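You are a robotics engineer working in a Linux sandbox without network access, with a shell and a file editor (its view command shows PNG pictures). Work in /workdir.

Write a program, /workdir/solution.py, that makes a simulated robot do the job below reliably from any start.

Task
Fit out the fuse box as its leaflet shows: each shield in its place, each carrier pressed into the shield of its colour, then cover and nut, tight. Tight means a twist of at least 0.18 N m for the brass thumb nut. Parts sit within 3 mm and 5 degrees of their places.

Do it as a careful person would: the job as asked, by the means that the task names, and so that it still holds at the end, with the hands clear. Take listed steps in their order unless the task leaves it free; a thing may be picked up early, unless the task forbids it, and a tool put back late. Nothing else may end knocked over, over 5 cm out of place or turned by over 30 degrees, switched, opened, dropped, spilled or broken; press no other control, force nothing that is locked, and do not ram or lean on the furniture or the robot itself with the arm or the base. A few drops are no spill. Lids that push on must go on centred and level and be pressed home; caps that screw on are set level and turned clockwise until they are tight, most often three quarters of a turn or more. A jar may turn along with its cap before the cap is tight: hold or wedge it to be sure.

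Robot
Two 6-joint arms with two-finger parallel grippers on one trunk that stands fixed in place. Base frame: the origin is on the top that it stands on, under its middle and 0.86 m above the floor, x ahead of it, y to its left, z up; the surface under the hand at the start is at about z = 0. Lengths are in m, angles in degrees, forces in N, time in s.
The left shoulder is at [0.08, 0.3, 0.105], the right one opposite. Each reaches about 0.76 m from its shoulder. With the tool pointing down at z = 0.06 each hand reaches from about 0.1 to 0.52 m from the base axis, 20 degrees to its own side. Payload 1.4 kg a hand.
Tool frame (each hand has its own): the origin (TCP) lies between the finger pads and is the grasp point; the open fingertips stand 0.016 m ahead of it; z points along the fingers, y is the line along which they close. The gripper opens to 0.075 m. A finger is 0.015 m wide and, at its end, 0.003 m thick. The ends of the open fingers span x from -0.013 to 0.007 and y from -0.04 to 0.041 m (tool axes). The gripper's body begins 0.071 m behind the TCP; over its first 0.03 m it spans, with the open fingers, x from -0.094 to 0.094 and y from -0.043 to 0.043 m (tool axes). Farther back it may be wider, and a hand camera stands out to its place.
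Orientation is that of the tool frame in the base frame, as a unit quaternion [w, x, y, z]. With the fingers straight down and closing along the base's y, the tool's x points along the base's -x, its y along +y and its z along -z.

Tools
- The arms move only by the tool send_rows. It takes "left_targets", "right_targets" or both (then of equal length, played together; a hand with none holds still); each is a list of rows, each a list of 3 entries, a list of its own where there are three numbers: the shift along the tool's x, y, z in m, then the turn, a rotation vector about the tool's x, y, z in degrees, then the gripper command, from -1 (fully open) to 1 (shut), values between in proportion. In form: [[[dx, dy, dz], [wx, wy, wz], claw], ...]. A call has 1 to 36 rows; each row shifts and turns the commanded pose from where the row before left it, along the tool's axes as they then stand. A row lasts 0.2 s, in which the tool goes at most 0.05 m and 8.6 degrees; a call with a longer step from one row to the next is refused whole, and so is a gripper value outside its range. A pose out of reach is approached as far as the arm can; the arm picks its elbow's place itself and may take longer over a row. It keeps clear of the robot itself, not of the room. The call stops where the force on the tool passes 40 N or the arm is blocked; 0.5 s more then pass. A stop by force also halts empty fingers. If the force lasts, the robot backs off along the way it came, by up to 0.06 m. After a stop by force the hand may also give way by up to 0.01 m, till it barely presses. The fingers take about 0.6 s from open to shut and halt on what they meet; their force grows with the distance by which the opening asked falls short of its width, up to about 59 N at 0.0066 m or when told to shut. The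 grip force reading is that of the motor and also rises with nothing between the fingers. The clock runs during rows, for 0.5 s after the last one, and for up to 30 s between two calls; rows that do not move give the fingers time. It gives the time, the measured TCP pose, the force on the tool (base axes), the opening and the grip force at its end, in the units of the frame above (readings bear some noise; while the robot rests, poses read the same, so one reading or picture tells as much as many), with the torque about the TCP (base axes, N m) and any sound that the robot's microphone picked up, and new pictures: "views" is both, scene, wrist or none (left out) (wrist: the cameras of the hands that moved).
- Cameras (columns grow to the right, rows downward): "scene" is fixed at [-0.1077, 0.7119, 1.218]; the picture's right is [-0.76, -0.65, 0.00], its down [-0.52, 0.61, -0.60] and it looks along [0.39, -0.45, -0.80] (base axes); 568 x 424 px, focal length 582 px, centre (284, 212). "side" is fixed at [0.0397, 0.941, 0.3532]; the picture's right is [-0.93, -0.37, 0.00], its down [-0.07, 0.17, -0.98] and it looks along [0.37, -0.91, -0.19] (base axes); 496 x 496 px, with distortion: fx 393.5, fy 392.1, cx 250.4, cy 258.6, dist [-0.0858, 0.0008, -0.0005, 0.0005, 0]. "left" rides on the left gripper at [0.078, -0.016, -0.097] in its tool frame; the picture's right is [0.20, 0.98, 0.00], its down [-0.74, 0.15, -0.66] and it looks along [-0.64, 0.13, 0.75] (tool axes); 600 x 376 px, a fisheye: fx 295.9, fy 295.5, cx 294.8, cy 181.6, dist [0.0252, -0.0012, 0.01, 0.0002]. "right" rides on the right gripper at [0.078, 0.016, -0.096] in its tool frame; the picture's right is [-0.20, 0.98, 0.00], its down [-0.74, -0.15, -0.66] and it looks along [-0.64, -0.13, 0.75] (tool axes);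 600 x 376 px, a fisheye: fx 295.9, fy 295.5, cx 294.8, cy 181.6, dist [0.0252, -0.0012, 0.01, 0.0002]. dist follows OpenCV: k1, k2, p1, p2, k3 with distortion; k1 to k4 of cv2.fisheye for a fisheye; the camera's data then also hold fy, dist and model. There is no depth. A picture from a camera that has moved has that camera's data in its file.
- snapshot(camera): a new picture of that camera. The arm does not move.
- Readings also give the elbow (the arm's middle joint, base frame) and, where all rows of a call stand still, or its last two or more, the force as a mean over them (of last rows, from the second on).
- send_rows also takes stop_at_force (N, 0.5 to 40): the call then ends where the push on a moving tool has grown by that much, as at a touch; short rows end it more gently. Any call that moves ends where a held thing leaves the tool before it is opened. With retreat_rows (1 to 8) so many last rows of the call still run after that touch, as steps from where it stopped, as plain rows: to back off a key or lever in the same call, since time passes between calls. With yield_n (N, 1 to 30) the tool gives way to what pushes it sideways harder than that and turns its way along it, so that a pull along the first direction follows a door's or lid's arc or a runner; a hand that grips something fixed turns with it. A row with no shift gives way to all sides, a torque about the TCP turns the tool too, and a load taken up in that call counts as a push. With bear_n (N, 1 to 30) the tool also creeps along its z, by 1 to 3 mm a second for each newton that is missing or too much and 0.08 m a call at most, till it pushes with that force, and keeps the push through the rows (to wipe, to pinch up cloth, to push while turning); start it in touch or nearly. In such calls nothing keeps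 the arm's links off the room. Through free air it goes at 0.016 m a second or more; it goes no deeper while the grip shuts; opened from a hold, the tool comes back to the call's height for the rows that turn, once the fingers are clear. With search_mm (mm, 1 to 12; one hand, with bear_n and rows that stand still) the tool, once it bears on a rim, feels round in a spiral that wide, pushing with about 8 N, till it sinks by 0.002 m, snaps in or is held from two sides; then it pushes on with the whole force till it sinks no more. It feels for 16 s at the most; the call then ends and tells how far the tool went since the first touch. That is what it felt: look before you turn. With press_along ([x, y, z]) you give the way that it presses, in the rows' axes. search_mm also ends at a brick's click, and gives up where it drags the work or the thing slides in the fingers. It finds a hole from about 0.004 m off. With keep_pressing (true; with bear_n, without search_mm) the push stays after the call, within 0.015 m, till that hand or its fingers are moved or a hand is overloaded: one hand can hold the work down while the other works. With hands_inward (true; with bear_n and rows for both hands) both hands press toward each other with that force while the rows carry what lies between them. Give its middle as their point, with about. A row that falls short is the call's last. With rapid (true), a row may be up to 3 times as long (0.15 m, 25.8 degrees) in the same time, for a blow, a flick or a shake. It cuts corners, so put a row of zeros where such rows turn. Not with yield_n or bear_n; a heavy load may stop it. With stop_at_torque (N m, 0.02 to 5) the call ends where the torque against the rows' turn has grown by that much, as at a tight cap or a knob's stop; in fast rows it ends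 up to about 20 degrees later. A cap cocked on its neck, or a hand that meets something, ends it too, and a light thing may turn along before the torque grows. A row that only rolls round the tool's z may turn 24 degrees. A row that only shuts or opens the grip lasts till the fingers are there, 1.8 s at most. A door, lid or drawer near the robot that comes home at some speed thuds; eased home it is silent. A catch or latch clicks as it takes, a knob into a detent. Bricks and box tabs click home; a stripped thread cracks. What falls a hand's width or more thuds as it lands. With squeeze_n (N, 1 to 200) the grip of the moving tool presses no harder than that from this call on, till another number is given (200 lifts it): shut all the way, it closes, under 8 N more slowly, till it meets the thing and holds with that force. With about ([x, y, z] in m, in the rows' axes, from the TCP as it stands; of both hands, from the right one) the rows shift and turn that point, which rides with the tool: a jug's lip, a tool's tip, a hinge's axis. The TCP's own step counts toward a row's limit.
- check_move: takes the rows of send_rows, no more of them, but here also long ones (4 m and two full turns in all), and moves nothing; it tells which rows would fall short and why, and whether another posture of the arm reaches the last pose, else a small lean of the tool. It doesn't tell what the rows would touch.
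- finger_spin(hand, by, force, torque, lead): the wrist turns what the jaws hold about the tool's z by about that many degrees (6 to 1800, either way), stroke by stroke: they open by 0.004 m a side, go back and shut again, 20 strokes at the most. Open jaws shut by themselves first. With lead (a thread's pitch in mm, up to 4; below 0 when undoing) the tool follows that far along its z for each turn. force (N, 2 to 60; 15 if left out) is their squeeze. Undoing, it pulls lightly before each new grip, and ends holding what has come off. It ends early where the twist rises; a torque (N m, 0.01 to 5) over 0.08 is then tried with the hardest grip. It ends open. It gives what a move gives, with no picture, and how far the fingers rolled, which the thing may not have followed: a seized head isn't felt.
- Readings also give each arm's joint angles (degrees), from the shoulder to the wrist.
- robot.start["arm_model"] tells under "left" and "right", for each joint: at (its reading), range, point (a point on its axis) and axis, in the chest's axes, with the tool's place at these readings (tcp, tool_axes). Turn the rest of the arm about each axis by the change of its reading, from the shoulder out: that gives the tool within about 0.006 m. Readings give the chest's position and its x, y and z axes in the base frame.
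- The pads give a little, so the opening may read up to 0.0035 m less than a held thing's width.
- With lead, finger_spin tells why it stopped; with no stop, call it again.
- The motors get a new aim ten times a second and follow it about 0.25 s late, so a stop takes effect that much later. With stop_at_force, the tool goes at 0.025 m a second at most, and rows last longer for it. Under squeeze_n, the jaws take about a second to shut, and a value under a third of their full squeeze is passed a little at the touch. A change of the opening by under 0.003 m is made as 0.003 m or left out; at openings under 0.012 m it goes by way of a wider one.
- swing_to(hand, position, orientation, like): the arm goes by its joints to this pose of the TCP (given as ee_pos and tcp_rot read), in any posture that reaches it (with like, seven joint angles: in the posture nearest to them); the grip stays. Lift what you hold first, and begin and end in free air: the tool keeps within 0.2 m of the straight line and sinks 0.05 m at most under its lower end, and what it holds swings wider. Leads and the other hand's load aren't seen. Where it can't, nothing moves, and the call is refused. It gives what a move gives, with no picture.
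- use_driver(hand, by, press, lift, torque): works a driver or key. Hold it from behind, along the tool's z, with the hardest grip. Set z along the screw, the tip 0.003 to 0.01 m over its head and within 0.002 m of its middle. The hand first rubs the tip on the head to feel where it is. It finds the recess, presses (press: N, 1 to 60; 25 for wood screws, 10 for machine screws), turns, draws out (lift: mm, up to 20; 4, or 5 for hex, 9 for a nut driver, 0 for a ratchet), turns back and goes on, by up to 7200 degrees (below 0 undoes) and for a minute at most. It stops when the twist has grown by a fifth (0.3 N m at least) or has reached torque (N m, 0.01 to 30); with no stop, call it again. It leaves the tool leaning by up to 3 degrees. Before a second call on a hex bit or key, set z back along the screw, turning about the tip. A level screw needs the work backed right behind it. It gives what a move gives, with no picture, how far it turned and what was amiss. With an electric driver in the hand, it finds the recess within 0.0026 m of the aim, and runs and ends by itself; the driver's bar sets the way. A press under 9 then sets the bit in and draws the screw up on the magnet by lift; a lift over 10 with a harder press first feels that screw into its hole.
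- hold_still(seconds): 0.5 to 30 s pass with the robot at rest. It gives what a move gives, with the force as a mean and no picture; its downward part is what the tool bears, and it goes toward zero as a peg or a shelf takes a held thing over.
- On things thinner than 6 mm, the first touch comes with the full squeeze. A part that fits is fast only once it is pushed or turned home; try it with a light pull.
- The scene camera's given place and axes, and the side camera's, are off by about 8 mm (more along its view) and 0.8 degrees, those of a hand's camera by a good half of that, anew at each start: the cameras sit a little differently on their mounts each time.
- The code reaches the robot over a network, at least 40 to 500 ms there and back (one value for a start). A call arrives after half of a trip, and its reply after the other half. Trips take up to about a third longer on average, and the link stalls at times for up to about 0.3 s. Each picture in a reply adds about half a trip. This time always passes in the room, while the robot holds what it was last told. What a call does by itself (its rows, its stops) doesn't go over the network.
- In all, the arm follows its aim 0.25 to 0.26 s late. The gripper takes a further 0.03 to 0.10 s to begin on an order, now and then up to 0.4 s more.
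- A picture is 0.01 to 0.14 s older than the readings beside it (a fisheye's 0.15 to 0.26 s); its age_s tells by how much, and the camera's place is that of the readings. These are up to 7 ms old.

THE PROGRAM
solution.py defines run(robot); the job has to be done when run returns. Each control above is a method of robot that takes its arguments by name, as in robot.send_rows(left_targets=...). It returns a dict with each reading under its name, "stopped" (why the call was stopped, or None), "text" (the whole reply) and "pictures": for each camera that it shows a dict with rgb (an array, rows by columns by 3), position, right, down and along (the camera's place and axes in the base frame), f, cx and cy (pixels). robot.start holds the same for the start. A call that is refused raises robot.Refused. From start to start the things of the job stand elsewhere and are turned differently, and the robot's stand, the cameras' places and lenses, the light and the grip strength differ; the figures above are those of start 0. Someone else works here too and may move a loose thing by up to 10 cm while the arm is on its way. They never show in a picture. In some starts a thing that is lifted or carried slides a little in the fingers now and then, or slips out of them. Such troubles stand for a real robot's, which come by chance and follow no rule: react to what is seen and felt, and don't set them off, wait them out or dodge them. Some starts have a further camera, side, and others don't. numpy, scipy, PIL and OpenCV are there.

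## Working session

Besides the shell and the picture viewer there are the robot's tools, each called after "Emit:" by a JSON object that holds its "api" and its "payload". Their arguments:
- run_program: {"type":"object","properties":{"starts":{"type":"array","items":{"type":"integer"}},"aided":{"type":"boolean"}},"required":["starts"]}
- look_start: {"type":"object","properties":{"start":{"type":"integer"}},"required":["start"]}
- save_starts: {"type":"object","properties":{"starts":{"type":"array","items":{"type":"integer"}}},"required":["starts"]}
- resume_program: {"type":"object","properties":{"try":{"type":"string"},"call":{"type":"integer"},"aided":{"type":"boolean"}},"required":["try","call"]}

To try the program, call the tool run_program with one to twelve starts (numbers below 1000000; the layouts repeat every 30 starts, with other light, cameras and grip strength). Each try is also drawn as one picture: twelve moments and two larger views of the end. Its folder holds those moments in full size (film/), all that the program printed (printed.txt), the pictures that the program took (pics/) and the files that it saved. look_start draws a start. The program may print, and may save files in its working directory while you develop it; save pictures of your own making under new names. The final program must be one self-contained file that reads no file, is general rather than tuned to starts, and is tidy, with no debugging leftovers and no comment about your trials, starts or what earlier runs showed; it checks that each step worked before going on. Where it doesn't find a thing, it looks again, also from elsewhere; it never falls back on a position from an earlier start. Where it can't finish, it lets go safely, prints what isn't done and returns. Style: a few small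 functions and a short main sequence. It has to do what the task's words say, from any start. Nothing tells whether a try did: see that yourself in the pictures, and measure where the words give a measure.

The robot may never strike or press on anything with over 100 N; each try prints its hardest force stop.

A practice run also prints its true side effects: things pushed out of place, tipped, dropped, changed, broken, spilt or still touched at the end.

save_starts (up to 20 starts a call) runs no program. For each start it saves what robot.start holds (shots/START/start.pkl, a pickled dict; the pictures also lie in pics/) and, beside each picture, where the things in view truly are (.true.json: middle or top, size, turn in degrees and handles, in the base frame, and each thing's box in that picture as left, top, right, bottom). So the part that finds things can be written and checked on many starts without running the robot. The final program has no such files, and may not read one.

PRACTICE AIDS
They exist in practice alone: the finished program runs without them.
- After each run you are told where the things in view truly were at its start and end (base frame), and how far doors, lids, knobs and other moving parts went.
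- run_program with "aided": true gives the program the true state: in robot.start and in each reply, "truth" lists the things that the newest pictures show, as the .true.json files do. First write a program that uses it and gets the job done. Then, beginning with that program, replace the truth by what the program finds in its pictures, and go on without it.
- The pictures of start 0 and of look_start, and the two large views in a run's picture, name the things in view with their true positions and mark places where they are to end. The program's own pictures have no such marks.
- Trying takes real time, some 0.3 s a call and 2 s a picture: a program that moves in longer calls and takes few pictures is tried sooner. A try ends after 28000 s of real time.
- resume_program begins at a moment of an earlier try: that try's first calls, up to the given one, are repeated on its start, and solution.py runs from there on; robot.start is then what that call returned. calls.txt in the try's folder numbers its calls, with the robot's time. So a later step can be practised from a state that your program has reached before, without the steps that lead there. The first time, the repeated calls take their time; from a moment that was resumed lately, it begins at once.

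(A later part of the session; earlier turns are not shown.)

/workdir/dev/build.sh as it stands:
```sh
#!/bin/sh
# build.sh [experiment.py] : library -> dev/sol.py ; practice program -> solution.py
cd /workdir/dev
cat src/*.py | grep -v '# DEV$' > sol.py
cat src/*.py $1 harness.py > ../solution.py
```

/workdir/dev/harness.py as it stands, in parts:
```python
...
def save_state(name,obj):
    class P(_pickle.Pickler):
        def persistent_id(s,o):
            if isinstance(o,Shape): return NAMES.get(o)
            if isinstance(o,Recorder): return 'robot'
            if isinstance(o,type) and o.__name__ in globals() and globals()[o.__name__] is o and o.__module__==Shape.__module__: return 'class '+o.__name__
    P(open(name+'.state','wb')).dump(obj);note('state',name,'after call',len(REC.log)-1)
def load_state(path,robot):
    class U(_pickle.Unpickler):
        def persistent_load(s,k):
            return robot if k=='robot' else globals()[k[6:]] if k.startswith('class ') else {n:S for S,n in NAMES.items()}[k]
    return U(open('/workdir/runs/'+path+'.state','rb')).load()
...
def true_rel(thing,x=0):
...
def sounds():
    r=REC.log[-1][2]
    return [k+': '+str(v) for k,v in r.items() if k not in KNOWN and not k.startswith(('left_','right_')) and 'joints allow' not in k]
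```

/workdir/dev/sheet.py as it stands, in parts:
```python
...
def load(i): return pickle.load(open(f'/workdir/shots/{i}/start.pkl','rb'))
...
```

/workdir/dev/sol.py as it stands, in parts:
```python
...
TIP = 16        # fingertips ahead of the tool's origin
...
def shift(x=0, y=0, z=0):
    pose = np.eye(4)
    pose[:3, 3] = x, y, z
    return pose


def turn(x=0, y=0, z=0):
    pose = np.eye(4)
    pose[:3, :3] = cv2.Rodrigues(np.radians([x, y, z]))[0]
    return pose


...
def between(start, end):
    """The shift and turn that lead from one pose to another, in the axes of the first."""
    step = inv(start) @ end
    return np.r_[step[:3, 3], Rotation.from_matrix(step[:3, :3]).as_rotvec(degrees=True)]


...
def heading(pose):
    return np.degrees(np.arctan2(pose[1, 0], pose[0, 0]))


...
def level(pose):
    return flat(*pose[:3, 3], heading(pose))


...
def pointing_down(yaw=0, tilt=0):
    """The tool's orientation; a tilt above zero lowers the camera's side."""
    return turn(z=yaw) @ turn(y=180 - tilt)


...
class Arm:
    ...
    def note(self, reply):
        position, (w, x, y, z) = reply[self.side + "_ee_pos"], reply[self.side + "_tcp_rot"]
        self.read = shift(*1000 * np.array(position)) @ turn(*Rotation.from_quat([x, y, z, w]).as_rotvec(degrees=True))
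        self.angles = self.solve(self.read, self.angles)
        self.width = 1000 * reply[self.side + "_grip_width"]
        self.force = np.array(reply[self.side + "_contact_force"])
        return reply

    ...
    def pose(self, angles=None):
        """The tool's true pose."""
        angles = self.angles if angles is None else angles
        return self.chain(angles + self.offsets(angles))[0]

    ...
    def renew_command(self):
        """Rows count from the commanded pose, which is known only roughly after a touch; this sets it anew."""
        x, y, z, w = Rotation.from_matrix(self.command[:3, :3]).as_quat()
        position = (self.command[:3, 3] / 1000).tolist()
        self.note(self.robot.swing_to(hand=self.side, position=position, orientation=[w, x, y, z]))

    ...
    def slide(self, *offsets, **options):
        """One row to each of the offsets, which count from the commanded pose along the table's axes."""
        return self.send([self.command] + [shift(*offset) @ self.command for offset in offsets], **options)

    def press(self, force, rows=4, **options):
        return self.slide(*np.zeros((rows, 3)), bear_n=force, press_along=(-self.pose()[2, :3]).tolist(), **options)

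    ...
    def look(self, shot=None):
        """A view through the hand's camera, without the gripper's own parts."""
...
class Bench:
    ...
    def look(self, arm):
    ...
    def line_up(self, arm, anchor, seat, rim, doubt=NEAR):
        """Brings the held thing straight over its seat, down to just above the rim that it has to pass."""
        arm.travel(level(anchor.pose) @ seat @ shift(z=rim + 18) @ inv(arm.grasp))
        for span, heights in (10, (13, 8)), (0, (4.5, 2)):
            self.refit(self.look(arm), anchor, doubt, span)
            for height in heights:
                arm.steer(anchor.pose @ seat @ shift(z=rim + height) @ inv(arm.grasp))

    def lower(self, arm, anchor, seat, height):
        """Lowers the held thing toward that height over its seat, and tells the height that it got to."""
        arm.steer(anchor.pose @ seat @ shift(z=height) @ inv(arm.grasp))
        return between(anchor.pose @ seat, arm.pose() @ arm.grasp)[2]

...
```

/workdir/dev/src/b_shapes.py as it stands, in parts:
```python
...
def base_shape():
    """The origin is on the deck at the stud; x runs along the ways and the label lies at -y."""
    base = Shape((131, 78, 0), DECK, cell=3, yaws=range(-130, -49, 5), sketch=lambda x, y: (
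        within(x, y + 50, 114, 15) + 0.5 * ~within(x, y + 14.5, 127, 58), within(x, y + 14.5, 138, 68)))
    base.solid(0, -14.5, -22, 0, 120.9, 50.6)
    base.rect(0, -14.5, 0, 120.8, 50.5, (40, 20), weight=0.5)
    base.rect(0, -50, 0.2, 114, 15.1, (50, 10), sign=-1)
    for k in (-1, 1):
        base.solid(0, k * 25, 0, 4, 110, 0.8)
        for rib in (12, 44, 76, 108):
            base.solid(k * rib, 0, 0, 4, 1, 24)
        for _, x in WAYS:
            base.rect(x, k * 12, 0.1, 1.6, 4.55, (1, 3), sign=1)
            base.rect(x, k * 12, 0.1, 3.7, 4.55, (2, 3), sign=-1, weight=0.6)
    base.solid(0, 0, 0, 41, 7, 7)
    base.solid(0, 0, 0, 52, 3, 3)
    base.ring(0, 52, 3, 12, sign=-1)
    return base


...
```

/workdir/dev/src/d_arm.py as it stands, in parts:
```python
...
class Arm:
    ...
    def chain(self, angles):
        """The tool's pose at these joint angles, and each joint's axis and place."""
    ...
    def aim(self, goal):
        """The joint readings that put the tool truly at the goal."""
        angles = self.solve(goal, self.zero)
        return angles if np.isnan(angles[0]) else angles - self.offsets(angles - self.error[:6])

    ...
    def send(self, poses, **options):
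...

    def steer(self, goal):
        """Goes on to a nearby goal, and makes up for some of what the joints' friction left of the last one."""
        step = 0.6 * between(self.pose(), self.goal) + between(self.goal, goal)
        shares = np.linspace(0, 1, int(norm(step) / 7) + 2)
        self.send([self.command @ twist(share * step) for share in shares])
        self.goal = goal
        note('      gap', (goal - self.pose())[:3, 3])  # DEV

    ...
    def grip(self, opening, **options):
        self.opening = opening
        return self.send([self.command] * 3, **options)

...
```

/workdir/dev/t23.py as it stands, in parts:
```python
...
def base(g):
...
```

Emit:
{"api": "resume_program", "payload": {"try": "017_start0", "call": 448, "aided": true}}

```text
start 0: the program ran to its end; ended at 802 s after 87 calls; force stops 0; side effects: fb nut is still touched; picture: runs/019_start0/film.png
truly, at the start (base frame, m): fuse box base middle [0.234, 0.183, 0.044], turned -91.0 degrees; red fuse shield middle [0.28, -0.063, 0.01], turned -90.0 degrees; yellow fuse shield middle [0.208, -0.008, 0.01], turned -90.0 degrees; white fuse shield middle [0.352, -0.063, 0.01], turned -90.0 degrees; blue fuse shield middle [0.352, -0.008, 0.01], turned -90.0 degrees; red fuse shield middle [0.208, -0.063, 0.01], turned -90.0 degrees; white fuse shield middle [0.28, -0.008, 0.01], turned -90.0 degrees; fuse box cover middle [0.416, 0.22, 0.023], turned -96.0 degrees; red fuse carrier middle [0.315, -0.167, 0.029], turned -90.0 degrees; yellow fuse carrier middle [0.395, -0.223, 0.029], turned -90.0 degrees; white fuse carrier middle [0.235, -0.223, 0.029], turned -90.0 degrees; blue fuse carrier middle [0.235, -0.167, 0.029], turned -90.0 degrees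; red fuse carrier middle [0.395, -0.167, 0.029], turned -90.0 degrees; white fuse carrier middle [0.315, -0.223, 0.029], turned -90.0 degrees; brass thumb nut middle [0.178, -0.195, 0.011], turned -90.0 degrees; carrier tray middle [0.29, -0.195, 0.013], turned -90.0 degrees
truly, at the end (base frame, m): fuse box base middle [0.234, 0.183, 0.044], turned -91.0 degrees; yellow fuse shield middle [0.248, 0.242, 0.042], turned -91.0 degrees; blue fuse shield middle [0.247, 0.154, 0.042], turned -91.0 degrees; red fuse shield middle [0.25, 0.274, 0.042], turned -91.0 degrees; fuse box cover middle [0.247, 0.184, 0.059], turned -91.0 degrees; red fuse carrier middle [0.25, 0.274, 0.051], turned -91.0 degrees; yellow fuse carrier middle [0.248, 0.242, 0.051], turned -91.0 degrees; white fuse carrier middle [0.248, 0.21, 0.051], turned -91.0 degrees; blue fuse carrier middle [0.247, 0.154, 0.051], turned -91.0 degrees; red fuse carrier middle [0.247, 0.122, 0.051], turned -91.0 degrees; white fuse carrier middle [0.246, 0.091, 0.051], turned -91.0 degrees; brass thumb nut middle [0.247, 0.185, 0.095], turned -91.0 degrees; kitchen scale tare button middle [0.184, 0.385, 0.019], slid to -0.0 (shut 0.0, open 0.002); shield tray middle [0.28, -0.035, 0.007], turned -90.0 degrees; kitchen scale middle [0.27, 0.44, 0.009], turned -90.0 degrees; laundry tablet middle [0.518, 0.072, 0.01], turned 92.0 degrees
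truly, parts that move: kitchen scale tare button slides from 0 (shut) to 2 (open) mm: -0 at the start, -0 to -0 on the way, -0 at the end; steam press heat dial turns from 0 (shut) to 270 (open) degrees: 0 at the start, 0 to 0 on the way, 0 at the end
calls 88 cpu 2 real 131
```

```bash
cd /workdir; grep -v "gap" runs/019_start0/notes.txt | cut -c1-420
```

```text
[2]     red carrier 0.64 72 [0.7 0.1 0.6 0.2 0.1 0.2]
[9] STOPPED left stopped in row 13 (left hand): the force on the tool changed by as much as was asked; the commanded pose now lies on the row's line, as far along as the tool got 43.2
[9]    pushed [-0.2  0.2 -9.1  0.6  0.3  0.4] [-0.8 -2.1 17.3] ['heard: snap', "stopped in row 13 (left hand): the force on the tool changed by as much as was asked; the commanded pose now lies on the row's line, as far along as the tool got"] 10.0]
chest position: [-0.0002, -0.0001, 0.1049]
chest axes: [[1.0, 0.0, 0.0001], [0.0, 1.0, 0.0002], [-0.0001, -0.0002, 1.0]]
heard: snap
stopped in row 13 (left hand): the force on the tool changed by as much as was asked; the commanded pose now lies on the row's line, as far along as the tool got
[13]     red carrier 0.59 72 [-2.7 -0.   1.7  0.1  4.1  0.2]
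[13]    PLACED TRUE [ 0.7  1.  -9.   0.   1. ]
[15]     base 0.79 131 [-1.4  0.2  0.1 -0.3 -0.3  0.4]
[15] take cover left tilt 0
[17]     cover 0.74 92 [-0.4  0.5  0.3 -0.   0.  -0.2]
[20]     cover 0.72 92 [-0.6 -0.1  0.2 -0.1  0.1  0.1]
[24]    width 59.0
[27]     cover 0.64 94 [ 0.3  0.   0.1 -0.1  0.   0.1]
[27]     base 0.85 44 [-0.   0.1 -0.   0.3  0.1 -0. ]
[27]    rel [-0.1  2.4 56.5 -0.1  0.1 -0.2] TRUE [-0.3  2.6 56.   0.   1. ]
[30]     cover 0.63 94 [-0.1  0.   0.  -0.  -0.   0.1]
[30]     base 0.91 42 [-0.   0.1 -0.   0.   0.   0. ]
[30]    rel [ 0.2  0.9 45.8  0.  -0.3  0.1] TRUE [-0.2  0.6 45.   0.   1. ]
[33]    down [-0.1 -1.4 33.2 -0.1 -0.1  0.2] [ 1.3 -1.1 -0.7] []
[34]    down [-0.4 -0.7 28.1  0.1 -0.1  0. ] [ 1.  -0.5 -0.8] []
[35]    down [-0.4  0.1 23.3  0.1 -0.1  0. ] [ 0.8 -0.5 -0.6] []
[36]    down [-1.1 -0.2 19.6 -0.2  0.3 -0.1] [-0.2  0.1 -1. ] []
[37]    down [ 0.2  0.7 15.3 -0.1  0.4 -0.1] [0.2 0.3 0.4] []
[38]    down [-0.4  0.9 11.9  0.  -0.   0.1] [ 0.7 -1.4 -1.1] []
[39]     cover 0.60 94 [-0.  -0.   0.1 -0.   0.   0.1]
[39] [(' base', [0.234, 0.183, 0.044], -91.0, 0, [0.0, 0.088]), ('cover', [0.248, 0.183, 0.07], -91.0, 0, [0.047, 0.093]), ('b nut', [0.178, -0.195, 0.011], -90.0, 0, [0.004, 0.018])] TRUE [-0.2  0.6 11.   0.   0. ]
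[40]    down [-0.5 -0.1  5.8  0.  -0.  -0.1] [-0.3  0.3 -1. ] []
[41]    pressed [-0.6  0.1  0.5  0.1 -0.3  0.1] [ 0.7 -0.9  0.7] []
[45]     cover 0.67 82 [-0.5 -0.7  0.1 -0.3  0.4 -0.1]
[45] [(' base', [0.234, 0.183, 0.044], -91.0, 0, [0.0, 0.088]), ('cover', [0.247, 0.184, 0.059], -91.0, 0, [0.036, 0.081]), ('b nut', [0.178, -0.195, 0.011], -90.0, 0, [0.004, 0.018])] TRUE [-1.2 -0.4  0.   0.   0. ] [-1.1 -0.6  0.7 -0.1  0.2  0. ]
[45] state cover after call 45
[45] take nut right tilt 15
[48]     nut 0.58 38 [ 3.3  2.4  0.3 -0.   0.  -0. ]
[51]     nut 0.57 38 [-0.1 -0.1  0.5  0.   0.   0. ]
[55]    width 24.3
[58]     nut 0.52 38 [ 0.3  0.1  0.9 -0.   0.1  0. ]
[59]    down [ 0.  -0.6 11.1  0.2  0.2 -0. ] [-0.6 -0.1 -0.1] []
[60]    down [ 0.7 -1.4  5.  -0.3 -0.1 -0.1] [-0.3  0.2 -0.5] []
[61]    down [-0.3 -0.6  0.6 -0.3 -0.1 -0.1] [-0.3  0.9  0.3] []
[62]    down [ 1.7 -0.8 -0.1  0.1 -0.5 -0. ] [-0.8 -1.   2.4] []
[66]     nut 0.59 38 [-0.1  0.   1.3 -0.3  0.4  0. ]
[66] [(' base', [0.234, 0.183, 0.044], -91.0, 0, [0.0, 0.088]), ('cover', [0.247, 0.184, 0.059], -91.0, 0, [0.036, 0.081]), ('b nut', [0.209, -0.006, 0.011], -90.0, 0, [0.004, 0.018])] [204.8  -7.3   5.3]
[66] take nut left tilt 0
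[69]     nut 0.55 38 [ 0.   3.9  0.5 -0.   0.   0. ]
[72]     nut 0.52 38 [-0.6  0.7  0.4  0.   0.   0. ]
[76]    width 24.5
[79]     nut 0.49 38 [ 0.2 -0.   0.1 -0.   0.3  0. ]
[79]     cover 0.86 47 [-0.3 -0.1  0.1 -0.   0.1 -0.1]
[79]    rel [ 0.3  3.  24.6  0.1 -0.1  0.3] TRUE [-1.3  2.6 70.   0.   0. ]
[82]     nut 0.48 38 [-0.1 -0.   0.1 -0.   0.1  0. ]
[82]     cover 0.73 43 [ 0.4 -0.   0.4  0.1  0.2 -0.1]
[82]    rel [-0.5 -0.  17.3  0.  -0.  -0.1] TRUE [-2.2 -0.4 63.   0.   0. ]
[85]     nut 0.49 38 [-0.2  0.   0.2 -0.   0.1 -0. ]
[85] [(' base', [0.234, 0.183, 0.044], -91.0, 0, [0.0, 0.088]), ('cover', [0.247, 0.184, 0.059], -91.0, 0, [0.036, 0.081]), ('b nut', [0.247, 0.185, 0.098], -91.0, 0, [0.091, 0.105])]
[86]    pressed [-1.4 -0.3  6.4 -0.   0.2 -0.1] [-0.2 -0.5  0.1] []
[87]     nut 0.46 38 [ 0.   0.   0.  -0.   0.2  0. ]
[87] [(' base', [0.234, 0.183, 0.044], -91.0, 0, [0.0, 0.088]), ('cover', [0.247, 0.184, 0.059], -91.0, 0, [0.036, 0.081]), ('b nut', [0.247, 0.185, 0.095], -91.0, 0, [0.088, 0.102])]
[87] state nut after call 87
```

```bash
cd /workdir/runs/019_start0; python3 - <<'E'
import cv2,numpy as np
cv2.imwrite('/workdir/dev/t.png',np.hstack([cv2.imread('v%03d.jpg'%k)[60:560,360:820] for k in (30,45,79)]))
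import pickle
L=pickle.load(open('log.pkl','rb'))
print(L[86][2]['text'][-200:], L[86][2]['time']-L[85][2]['time'])
E
tail -1 calls.txt
```

```text
bow: [-0.059, -0.3741, 0.3151]
left joints allow a turn about the tool's z of: [60.0, -180.0]
chest position: [-0.0002, -0.0001, 0.1049]
chest axes: [[1.0, 0.0, 0.0], [0.0, 1.0, 0.0], [0.0, 0.0, 1.0]] 1.6000000000000227
535 802.0 s send_rows
```

View /workdir/dev/t.png

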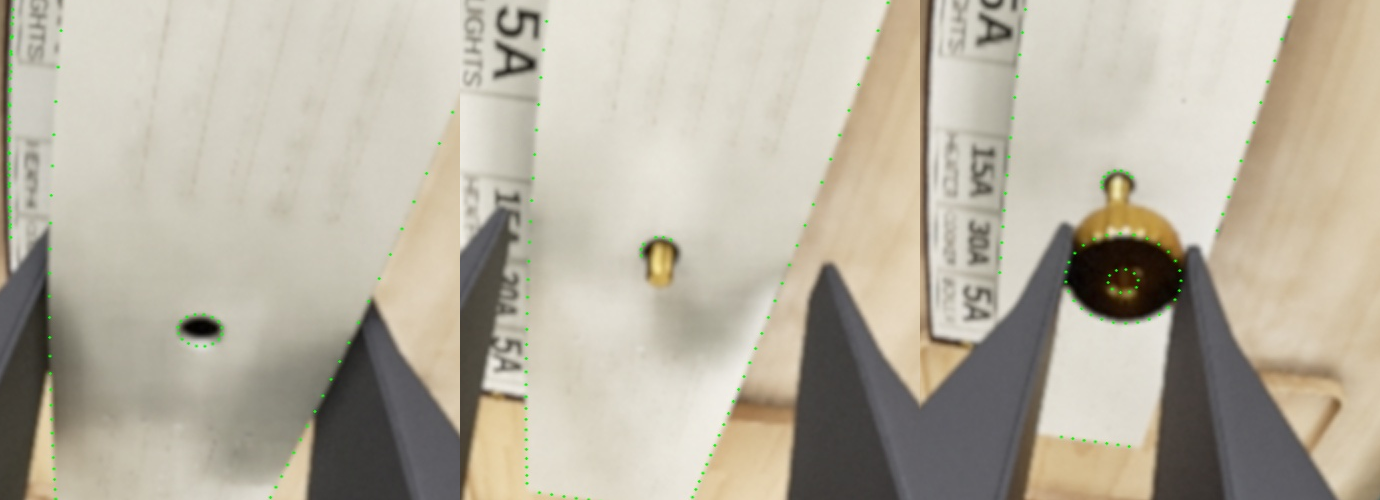

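```bash
cd /workdir/dev; sed -i 's/base.ring(0, 52, 3, 12, sign=-1)/base.ring(0, 52, 3, 12, weight=2)/' src/b_shapes.py; cat > x10.py <<'E'

def nut_rel(b):
    r=[r for n,k,r in REC.log if r.get('truth')][-1]
    return [(t['name'][-5:],t['centre'],t['yaw'],t['tilt'],t['foot_top_z'][0]) for t in r['truth'] if t['name'][-5:] in('b nut',' base')]
def run(robot):
    b=load_state('019_start0/nut',robot);arm=b.left;top=shift(z=44.5);nut=arm.load
    arm.slide(*[(0,0,u) for u in (3,8,15,22)]);arm.renew_command()
    b.line_up(arm,b.base,top,7.5)
    b.look(arm);note(nut_rel(b),true_rel(nut))
    b.lower(arm,b.base,top,6.5)
    arm.press(3);note('   pressed',between(b.base.pose@top,arm.pose()@arm.grasp),arm.force,sounds())
    b.look(arm);note(nut_rel(b),true_rel(nut))
    save_state('nut',b)
    for k in range(9):
        r=arm.note(robot.finger_spin(hand='left',by=240,force=15,torque=0.3,lead=1))
        note('spin',r['time'],arm.width,arm.force,r['left_moment'],sounds(),between(b.base.pose@top,arm.pose()@arm.grasp))
        REC.snapshot(camera='scene');note(nut_rel(b),true_rel(nut))
        if r['stopped'] and 'twist' in r['stopped']: break
    save_state('spun',b)
E
./build.sh x10.py
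```

```text
(no output)
```

Emit:
{"api": "resume_program", "payload": {"try": "019_start0", "call": 535, "aided": true}}

```text
start 0: the program ran to its end; ended at 885 s after 31 calls; force stops 0; side effects: none; picture: runs/020_start0/film.png
truly, at the start (base frame, m): fuse box base middle [0.234, 0.183, 0.044], turned -91.0 degrees; red fuse shield middle [0.28, -0.063, 0.01], turned -90.0 degrees; yellow fuse shield middle [0.208, -0.008, 0.01], turned -90.0 degrees; white fuse shield middle [0.352, -0.063, 0.01], turned -90.0 degrees; blue fuse shield middle [0.352, -0.008, 0.01], turned -90.0 degrees; red fuse shield middle [0.208, -0.063, 0.01], turned -90.0 degrees; white fuse shield middle [0.28, -0.008, 0.01], turned -90.0 degrees; fuse box cover middle [0.416, 0.22, 0.023], turned -96.0 degrees; red fuse carrier middle [0.315, -0.167, 0.029], turned -90.0 degrees; yellow fuse carrier middle [0.395, -0.223, 0.029], turned -90.0 degrees; white fuse carrier middle [0.235, -0.223, 0.029], turned -90.0 degrees; blue fuse carrier middle [0.235, -0.167, 0.029], turned -90.0 degrees; red fuse carrier middle [0.395, -0.167, 0.029], turned -90.0 degrees; white fuse carrier middle [0.315, -0.223, 0.029], turned -90.0 degrees; brass thumb nut middle [0.178, -0.195, 0.011], turned -90.0 degrees; carrier tray middle [0.29, -0.195, 0.013], turned -90.0 degrees
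truly, at the end (base frame, m): fuse box base middle [0.234, 0.183, 0.044], turned -91.0 degrees; yellow fuse shield middle [0.248, 0.242, 0.042], turned -91.0 degrees; blue fuse shield middle [0.247, 0.154, 0.042], turned -91.0 degrees; red fuse shield middle [0.25, 0.274, 0.042], turned -91.0 degrees; fuse box cover middle [0.247, 0.184, 0.059], turned -91.0 degrees; red fuse carrier middle [0.25, 0.274, 0.051], turned -91.0 degrees; yellow fuse carrier middle [0.248, 0.242, 0.051], turned -91.0 degrees; white fuse carrier middle [0.248, 0.21, 0.051], turned -91.0 degrees; blue fuse carrier middle [0.247, 0.154, 0.051], turned -91.0 degrees; red fuse carrier middle [0.247, 0.122, 0.051], turned -91.0 degrees; white fuse carrier middle [0.246, 0.09, 0.051], turned -91.0 degrees; brass thumb nut middle [0.248, 0.182, 0.093], turned -129.0 degrees; kitchen scale tare button middle [0.184, 0.385, 0.019], slid to -0.0 (shut 0.0, open 0.002); shield tray middle [0.28, -0.035, 0.007], turned -90.0 degrees; kitchen scale middle [0.27, 0.44, 0.009], turned -90.0 degrees; laundry tablet middle [0.518, 0.072, 0.01], turned 92.0 degrees
truly, parts that move: kitchen scale tare button slides from 0 (shut) to 2 (open) mm: -0 at the start, -0 to -0 on the way, -0 at the end; steam press heat dial turns from 0 (shut) to 270 (open) degrees: 0 at the start, 0 to 0 on the way, 0 at the end
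calls 32 cpu 1 real 146
```

```bash
cd /workdir; grep -v "gap" runs/020_start0/notes.txt | cut -c1-620
```

```text
[4]     nut 0.48 38 [-0.2 -0.   0.1 -0.   0.1  0. ]
[4]     base 0.92 65 [ 0.6  0.1  0.1 -0.  -0.1  0. ]
[4]    rel [-2.2  0.2 25.8  0.   0.3 -0. ] TRUE [-2.2  0.6 70.   0.   1. ]
[7]     nut 0.49 38 [-0.  -0.   0.  -0.   0.1  0. ]
[7]     base 0.89 65 [ 0.4 -0.6  0.1 -0.   0.  -0.1]
[7]    rel [-0.6  0.2 15.2 -0.4  0.1  0.1] TRUE [-0.2 -0.4 60.   0.   1. ]
[10]     nut 0.50 38 [-0.2 -0.   0.2 -0.   0.1 -0. ]
[10] [(' base', [0.234, 0.183, 0.044], -91.0, 0, 0.0), ('b nut', [0.248, 0.182, 0.097], -91.0, 1, 0.09)] TRUE [ 0.8  0.6 54.   0.   1. ]
[11]    down [-0.1  0.3  6.6 -0.   0.1  0.1] [0.  0.7 0.8] []
[12]    pressed [-0.3  0.4  6.5 -0.   0.1  0.1] [-0.3  0.8  4. ] []
[13]     nut 0.43 38 [-0.1 -0.  -0.2 -0.   0.5  0. ]
[13] [(' base', [0.234, 0.183, 0.044], -91.0, 0, 0.0), ('b nut', [0.248, 0.182, 0.094], -91.0, 0, 0.087)] TRUE [ 0.8  0.6 51.   0.   0. ]
[13] state nut after call 13
[14] spin 843.0 38.199999999999996 [-0.7  0.5 -0.8] [0.0, 0.0, -0.01] ['fingers rolled: 240.0', 'strokes: 3'] [  3.2  -1.8  12.3  -2.3  -1.3 121.1]
[15] [(' base', [0.234, 0.183, 0.044], -91.0, 0, 0.0), ('b nut', [0.248, 0.182, 0.093], 31.0, 0, 0.086)] TRUE [  0.8   0.6  50.  122.    0. ]
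[16] spin 867.1 0.0 [-0.8  1.   0.5] [0.0, 0.05, 0.03] ['fingers rolled: 160.0', 'strokes: 2'] [  2.7  -1.7  13.6  -2.3  -0.4 141.2]
[17] [(' base', [0.234, 0.183, 0.044], -91.0, 0, 0.0), ('b nut', [0.248, 0.182, 0.093], -129.0, 0, 0.086)] TRUE [  0.8   0.6  50.  -38.    0. ]
[18] spin 869.6 0.0 [ 0.5 -0.3  0.1] [-0.02, 0.01, 0.0] ['fingers rolled: 0.0', 'strokes: 0'] [  2.7  -1.7  13.6  -2.3  -0.4 141.2]
[19] [(' base', [0.234, 0.183, 0.044], -91.0, 0, 0.0), ('b nut', [0.248, 0.182, 0.093], -129.0, 0, 0.086)] TRUE [  0.8   0.6  50.  -38.    0. ]
[20] spin 872.0 0.0 [0.6 0.5 0.3] [0.0, -0.03, -0.03] ['fingers rolled: 0.0', 'strokes: 0'] [  2.7  -1.7  13.6  -2.3  -0.4 141.2]
[21] [(' base', [0.234, 0.183, 0.044], -91.0, 0, 0.0), ('b nut', [0.248, 0.182, 0.093], -129.0, 0, 0.086)] TRUE [  0.8   0.6  50.  -38.    0. ]
[22] spin 874.5 0.0 [0.  0.3 0.2] [0.03, 0.02, -0.02] ['fingers rolled: 0.0', 'strokes: 0'] [  2.7  -1.7  13.6  -2.3  -0.4 141.2]
[23] [(' base', [0.234, 0.183, 0.044], -91.0, 0, 0.0), ('b nut', [0.248, 0.182, 0.093], -129.0, 0, 0.086)] TRUE [  0.8   0.6  50.  -38.    0. ]
[24] spin 876.9 0.0 [ 0.1  0.2 -1.2] [0.0, 0.02, 0.01] ['fingers rolled: 0.0', 'strokes: 0'] [  2.7  -1.7  13.6  -2.3  -0.4 141.2]
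[25] [(' base', [0.234, 0.183, 0.044], -91.0, 0, 0.0), ('b nut', [0.248, 0.182, 0.093], -129.0, 0, 0.086)] TRUE [  0.8   0.6  50.  -38.    0. ]
[26] spin 879.3 0.0 [-0.5 -0.1  0.2] [0.02, 0.01, -0.01] ['fingers rolled: 0.0', 'strokes: 0'] [  2.7  -1.7  13.6  -2.3  -0.4 141.2]
[27] [(' base', [0.234, 0.183, 0.044], -91.0, 0, 0.0), ('b nut', [0.248, 0.182, 0.093], -129.0, 0, 0.086)] TRUE [  0.8   0.6  50.  -38.    0. ]
[28] spin 881.7 0.0 [-0.2  0.4  0.2] [0.03, 0.04, -0.01] ['fingers rolled: 0.0', 'strokes: 0'] [  2.7  -1.7  13.6  -2.3  -0.4 141.2]
[29] [(' base', [0.234, 0.183, 0.044], -91.0, 0, 0.0), ('b nut', [0.248, 0.182, 0.093], -129.0, 0, 0.086)] TRUE [  0.8   0.6  50.  -38.    0. ]
[30] spin 884.2 0.0 [-0.2  0.7 -0.5] [-0.03, 0.02, 0.0] ['fingers rolled: 0.0', 'strokes: 0'] [  2.7  -1.7  13.6  -2.3  -0.4 141.2]
[31] [(' base', [0.234, 0.183, 0.044], -91.0, 0, 0.0), ('b nut', [0.248, 0.182, 0.093], -129.0, 0, 0.086)] TRUE [  0.8   0.6  50.  -38.    0. ]
[31] state spun after call 31
```

```bash
cd /workdir
cd dev; python3 - <<'E'
p='src/d_arm.py';s=open(p).read()
s=s.replace('''    def steer(self, goal):''','''    def follow(self, goals, **options):
        """One row to each of the goals."""
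        self.goal = goals[-1]
        return self.send([self.command] + [self.chain(self.aim(goal))[0] for goal in goals], **options)

    def steer(self, goal):''')
open(p,'w').write(s)
E
cat > x11.py <<'E'

def nut_rel(b):
    r=[r for n,k,r in REC.log if r.get('truth')][-1]
    return [(t['centre'],t['yaw'],t['tilt'],t['foot_top_z'][0]) for t in r['truth'] if t['name'][-5:] in('b nut',' base')]
def run(robot):
    b=load_state('020_start0/nut',robot);arm=b.left;top=level(b.base.pose)@shift(z=44.5);nut=arm.load
    arm.command=arm.read;arm.renew_command()
    def at(yaw,tip): return top@shift(z=tip)@pointing_down(yaw,0)@shift(z=-TIP)
    def roll(a,c,tip,step=7.5,**o): return arm.follow([at(y,tip) for y in np.linspace(a,c,int(abs(a-c)/step)+2)[1:]],**o)
    def rep(tag,r): note(tag,r['time'],'w %.1f'%arm.width,'F',arm.force,'M',r['left_moment'],between(top,arm.pose()@shift(z=TIP)@turn(y=180)),r.get('heard'),(r['stopped'] or '')[:70],nut_rel(b))
    note(between(top,arm.pose()@shift(z=TIP)@turn(y=180)))
    arm.load=None;yaw=0;tip=10
    rep('first',roll(0,-45,tip,stop_at_torque=0.2));yaw=-45
    for k in range(22):
        arm.grip(36);tip=max(5,8-0.3*k)
        rep('  back',roll(yaw,135,tip));arm.steer(at(135,tip))
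        arm.grip(0,squeeze_n=20)
        r=roll(135,-45,tip,stop_at_torque=0.2);rep('stroke%d'%k,r);yaw=heading(inv(top)@arm.pose()@turn(y=180))
        if r['stopped']: break
    save_state('down',b)
    for squeeze,torque in ((20,0.2),(20,0.3),(20,0.5),(50,0.5),(50,0.8),(59,1.2),(59,2)):
        arm.command=arm.read;arm.grip(36);arm.renew_command()
        roll(yaw,60,tip);arm.steer(at(60,tip));arm.grip(0,squeeze_n=squeeze)
        r=roll(60,0,tip,2,stop_at_torque=torque);rep('final %d %.1f'%(squeeze,torque),r);yaw=heading(inv(top)@arm.pose()@turn(y=180))
E
./build.sh x11.py; sed -n '548p' ../runs/020_start0/calls.txt
```

```text
548 816.0 s send_rows
```

Emit:
{"api": "resume_program", "payload": {"try": "020_start0", "call": 548, "aided": true}}

```text
start 0: the program ran to its end; ended at 1103 s after 104 calls; force stops 0; side effects: fb nut is still touched; picture: runs/021_start0/film.png
truly, at the start (base frame, m): fuse box base middle [0.234, 0.183, 0.044], turned -91.0 degrees; red fuse shield middle [0.28, -0.063, 0.01], turned -90.0 degrees; yellow fuse shield middle [0.208, -0.008, 0.01], turned -90.0 degrees; white fuse shield middle [0.352, -0.063, 0.01], turned -90.0 degrees; blue fuse shield middle [0.352, -0.008, 0.01], turned -90.0 degrees; red fuse shield middle [0.208, -0.063, 0.01], turned -90.0 degrees; white fuse shield middle [0.28, -0.008, 0.01], turned -90.0 degrees; fuse box cover middle [0.416, 0.22, 0.023], turned -96.0 degrees; red fuse carrier middle [0.315, -0.167, 0.029], turned -90.0 degrees; yellow fuse carrier middle [0.395, -0.223, 0.029], turned -90.0 degrees; white fuse carrier middle [0.235, -0.223, 0.029], turned -90.0 degrees; blue fuse carrier middle [0.235, -0.167, 0.029], turned -90.0 degrees; red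 fuse carrier middle [0.395, -0.167, 0.029], turned -90.0 degrees; white fuse carrier middle [0.315, -0.223, 0.029], turned -90.0 degrees; brass thumb nut middle [0.178, -0.195, 0.011], turned -90.0 degrees; carrier tray middle [0.29, -0.195, 0.013], turned -90.0 degrees
truly, at the end (base frame, m): fuse box base middle [0.234, 0.183, 0.044], turned -92.0 degrees; fuse box cover middle [0.248, 0.184, 0.059], turned -92.0 degrees; brass thumb nut middle [0.248, 0.183, 0.088], turned -127.0 degrees; kitchen scale tare button middle [0.184, 0.385, 0.019], slid to -0.0 (shut 0.0, open 0.002); shield tray middle [0.28, -0.035, 0.007], turned -90.0 degrees; kitchen scale middle [0.27, 0.44, 0.009], turned -90.0 degrees; laundry tablet middle [0.518, 0.072, 0.01], turned 92.0 degrees; carrier tray middle [0.29, -0.195, 0.013], turned -90.0 degrees; laundry tablet middle [0.517, 0.025, 0.01], turned 88.0 degrees; laundry liquid bottle middle [0.57, 0.23, 0.104], turned -90.0 degrees; laundry tablet middle [0.552, 0.069, 0.01], turned 88.0 degrees; lid middle [0.57, 0.23, 0.201], turned -90.0 degrees; tablet tub middle [0.56, 0.06, 0.03], turned 90.0 degrees; laundry tablet middle [0.553, 0.023, 0.01], turned 91.0 degrees; nail brush middle [0.47, 0.46, 0.018], turned 100.0 degrees; distilled water bottle middle [0.58, 0.34, 0.099], turned -100.0 degrees
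truly, parts that move: kitchen scale tare button slides from 0 (shut) to 2 (open) mm: -0 at the start, -0 to -0 on the way, -0 at the end
calls 105 cpu 3 real 760
```

```bash
cd /workdir; grep -v "gap\|STOPPED" runs/021_start0/notes.txt | cut -c1-330
```

```text
[1] [ 0.2  0.7 10.8  0.1 -0.7  0.1]
[2] first 819.0 w 24.5 F [ 1.2 -0.4  0.4] M [-0.03, 0.0, 0.03] [  1.    1.   10.8   0.4  -0.1 -44.5] None  [([0.234, 0.183, 0.044], -91.0, 0, 0.0), ([0.248, 0.182, 0.094], -135.0, 0, 0.087)]
[4]   back 826.0 w 36.4 F [ 1.1 -0.6  0.4] M [-0.01, 0.0, -0.01] [  0.    0.5   7.8  -0.1  -0.1 134.6] None  [([0.234, 0.183, 0.044], -91.0, 0, 0.0), ([0.248, 0.182, 0.094], -135.0, 0, 0.087)]
[7] stroke0 834.6 w 24.1 F [-0.4 -1.3  0.7] M [-0.03, 0.05, 0.06] [  1.8  -0.1   7.8   0.2  -0.6 -44.6] None  [([0.234, 0.183, 0.044], -91.0, 0, 0.0), ([0.248, 0.182, 0.093], 44.0, 0, 0.086)]
[9]   back 841.5 w 36.2 F [ 0.5 -0.5  1.1] M [0.0, -0.02, -0.02] [  0.5   1.7   6.8  -0.1  -0.1 134.7] None  [([0.234, 0.183, 0.044], -91.0, 0, 0.0), ([0.248, 0.182, 0.093], 44.0, 0, 0.086)]
[12] stroke1 850.2 w 24.1 F [ 0.8 -1.2 -0.1] M [-0.1, -0.03, 0.02] [  1.4  -0.4   8.1   0.1  -0.2 -44.6] None  [([0.234, 0.183, 0.044], -91.0, 0, 0.0), ([0.248, 0.182, 0.093], -136.0, 0, 0.086)]
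[14]   back 857.0 w 36.2 F [ 0.1 -0.2 -0.3] M [0.0, -0.01, -0.04] [ -0.4  -0.1   7.2   0.1  -0.1 134.6] None  [([0.234, 0.183, 0.044], -91.0, 0, 0.0), ([0.248, 0.182, 0.093], -136.0, 0, 0.086)]
[17] stroke2 865.7 w 24.1 F [ 2.5 -2.7  2.4] M [0.09, 0.16, 0.06] [  2.7  -0.5   7.1   0.3  -0.6 -45. ] None  [([0.234, 0.183, 0.044], -91.0, 0, 0.0), ([0.248, 0.182, 0.092], 44.0, 0, 0.085)]
[19]   back 872.7 w 36.2 F [ 1.4 -0.5 -0.6] M [0.0, 0.0, 0.01] [ -0.4   0.9   6.    0.1  -0.3 134.5] None  [([0.234, 0.183, 0.044], -91.0, 0, 0.0), ([0.248, 0.182, 0.092], 44.0, 0, 0.085)]
[22] stroke3 881.2 w 24.1 F [ 2.2 -0.9 -1.4] M [-0.11, 0.03, 0.03] [  2.3  -0.7   6.7   0.1  -0.6 -44.5] None  [([0.234, 0.183, 0.044], -91.0, 0, 0.0), ([0.248, 0.182, 0.092], -136.0, 0, 0.085)]
[24]   back 888.0 w 36.2 F [ 2.5 -0.9 -0.3] M [-0.01, 0.02, -0.03] [ -0.1   1.2   6.7   0.1  -0.3 134.5] None  [([0.234, 0.183, 0.044], -91.0, 0, 0.0), ([0.248, 0.182, 0.092], -136.0, 0, 0.085)]
[27] stroke4 896.5 w 24.1 F [0.6 0.5 1.4] M [-0.1, 0.0, 0.04] [  2.5  -0.7   6.2   0.2  -0.2 -44.5] None  [([0.234, 0.183, 0.044], -91.0, 0, 0.0), ([0.248, 0.182, 0.091], 45.0, 0, 0.084)]
[29]   back 903.3 w 36.2 F [ 0.7 -0.1  0.4] M [0.0, 0.0, 0.0] [  0.1   0.7   6.1   0.1  -0.3 134.5] None  [([0.234, 0.183, 0.044], -91.0, 0, 0.0), ([0.248, 0.182, 0.091], 44.0, 0, 0.084)]
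[32] stroke5 911.9 w 24.5 F [ 2.2 -1.9  1.6] M [0.11, 0.2, 0.06] [  1.9   0.1   6.6   0.4  -0.4 -45. ] None  [([0.234, 0.183, 0.044], -91.0, 0, 0.0), ([0.248, 0.182, 0.091], -136.0, 0, 0.084)]
[34]   back 919.0 w 36.4 F [ 0.  -0.3  0.2] M [0.0, 0.02, 0.01] [ -0.2  -0.5   4.9  -0.1  -0.1 134.6] None  [([0.234, 0.183, 0.044], -91.0, 0, 0.0), ([0.248, 0.182, 0.091], -136.0, 0, 0.084)]
[37] stroke6 927.5 w 24.1 F [ 0.7 -0.8  5.8] M [-0.13, 0.0, 0.03] [  2.1  -0.4   5.8   0.2  -0.4 -44.6] None  [([0.234, 0.183, 0.044], -91.0, 0, 0.0), ([0.248, 0.182, 0.09], 44.0, 0, 0.083)]
[39]   back 934.3 w 36.2 F [ 0.7 -1.   0.3] M [-0.02, -0.04, -0.03] [ -1.3   0.3   5.5  -0.   -0.4 134.4] None  [([0.234, 0.183, 0.044], -91.0, 0, 0.0), ([0.248, 0.182, 0.09], 44.0, 0, 0.083)]
[42] stroke7 942.8 w 24.1 F [ 0.1 -0.8  1.8] M [-0.12, -0.03, 0.03] [  2.1  -0.5   5.2   0.2  -0.5 -44.9] None  [([0.234, 0.183, 0.044], -91.0, 0, 0.0), ([0.248, 0.182, 0.09], -136.0, 0, 0.083)]
[44]   back 949.4 w 36.2 F [1.5 0.  1.4] M [-0.01, 0.03, -0.05] [  0.7   0.1   5.    0.2  -0.2 134.3] None  [([0.234, 0.183, 0.044], -91.0, 0, 0.0), ([0.248, 0.182, 0.09], -136.0, 0, 0.083)]
[47] stroke8 958.1 w 24.1 F [ 1.8 -1.5 -0.6] M [-0.12, -0.06, 0.06] [  2.2  -0.5   5.    0.3  -0.3 -44.8] None  [([0.234, 0.183, 0.044], -91.0, 0, 0.0), ([0.248, 0.183, 0.089], 44.0, 0, 0.082)]
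[49]   back 964.8 w 36.2 F [ 0.  -0.9 -1.7] M [-0.02, 0.01, -0.01] [ -0.9   1.3   4.5   0.1  -0.3 134.2] None  [([0.234, 0.183, 0.044], -91.0, 0, 0.0), ([0.248, 0.183, 0.089], 44.0, 0, 0.082)]
[52] stroke9 973.3 w 24.1 F [ 0.4 -0.7  1.1] M [-0.09, 0.12, 0.03] [  2.1  -0.7   4.3   0.6  -0.2 -45.2] None  [([0.234, 0.183, 0.044], -91.0, 0, 0.0), ([0.248, 0.183, 0.089], -136.0, 0, 0.082)]
[54]   back 980.2 w 36.2 F [ 2.  -0.5  0. ] M [0.0, -0.01, 0.01] [  0.9   0.1   4.   -0.   -0.2 134.4] None  [([0.234, 0.183, 0.044], -91.0, 0, 0.0), ([0.248, 0.183, 0.089], -136.0, 0, 0.082)]
[57] stroke10 988.7 w 24.1 F [ 1.1 -0.8 -2.7] M [-0.08, 0.06, 0.04] [  2.1  -0.4   4.2   0.4  -0.4 -44.9] None  [([0.234, 0.183, 0.044], -91.0, 0, 0.0), ([0.248, 0.183, 0.088], 44.0, 0, 0.081)]
[59]   back 995.5 w 36.2 F [ 0.2 -0.2  0.2] M [-0.01, -0.02, -0.01] [ -0.4   0.7   4.    0.2  -0.4 134.6] None  [([0.234, 0.183, 0.044], -91.0, 0, 0.0), ([0.248, 0.183, 0.088], 44.0, 0, 0.081)]
[62] stroke11 1003.6 w 24.1 F [-0.4  0.7 -2.3] M [0.02, 0.07, -0.05] [ 2.3  0.5  3.9  0.5 -0.3 -6.5] None stopped in row 21 (left hand): the torque grew by the amount asked; th [([0.234, 0.183, 0.044], -91.0, 0, 0.0), ([0.248, 0.183, 0.088], -98.0, 0, 0.081)]
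[62] state down after call 62
[68] final 20 0.2 1016.8 w 24.1 F [ 0.  -0.6  0.4] M [-0.04, 0.09, 0.03] [ 2.6  0.5  5.5 -0.1 -0.4 26.8] None stopped in row 19 (left hand): the torque grew by the amount asked; th [([0.234, 0.183, 0.044], -91.0, 0, 0.0), ([0.248, 0.183, 0.088], -98.0, 0, 0.081)]
[74] final 20 0.3 1032.0 w 24.8 F [ 1.4  0.4 -0.9] M [-0.06, 0.08, 0.04] [ 0.8 -0.1  5.2  0.2 -0.2  0.6] None  [([0.234, 0.183, 0.044], -91.0, 0, 0.0), ([0.248, 0.183, 0.088], -100.0, 0, 0.081)]
[80] final 20 0.5 1047.3 w 24.8 F [ 0.1 -0.9  1.7] M [0.02, -0.06, 0.11] [ 0.7  0.3  4.9  0.1 -0.4  1. ] None  [([0.234, 0.183, 0.044], -91.0, 0, 0.0), ([0.248, 0.183, 0.088], -100.0, 0, 0.081)]
[86] final 50 0.5 1059.2 w 24.1 F [ 1.5 -0.4  2.4] M [-0.09, 0.2, 0.05] [ 1.9  0.1  4.8  0.4  0.  46.7] None stopped in row 10 (left hand): the torque grew by the amount asked; th [([0.234, 0.183, 0.044], -91.0, 0, 0.0), ([0.248, 0.183, 0.088], -112.0, 0, 0.081)]
[92] final 50 0.8 1074.5 w 24.3 F [1.4 0.  1.5] M [-0.09, -0.02, 0.53] [ 1.7 -0.1  5.3  0.3 -0.3  3.6] None  [([0.234, 0.183, 0.044], -91.0, 0, 0.0), ([0.248, 0.183, 0.088], -117.0, 0, 0.081)]
[98] final 59 1.2 1088.8 w 23.6 F [ 0.7 -2.7  3.5] M [-0.03, 0.05, 0.28] [ 2.4  0.2  5.2  0.4 -0.8  2.1] None  [([0.234, 0.183, 0.044], -92.0, 0, 0.0), ([0.248, 0.182, 0.088], -125.0, 0, 0.081)]
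[104] final 59 2.0 1102.4 w 23.8 F [ 0.4 -2.   2.3] M [0.06, -0.09, 0.23] [ 1.8  0.5  5.1  0.  -0.5  1.7] None  [([0.234, 0.183, 0.044], -92.0, 0, 0.0), ([0.248, 0.183, 0.088], -127.0, 0, 0.081)]
```

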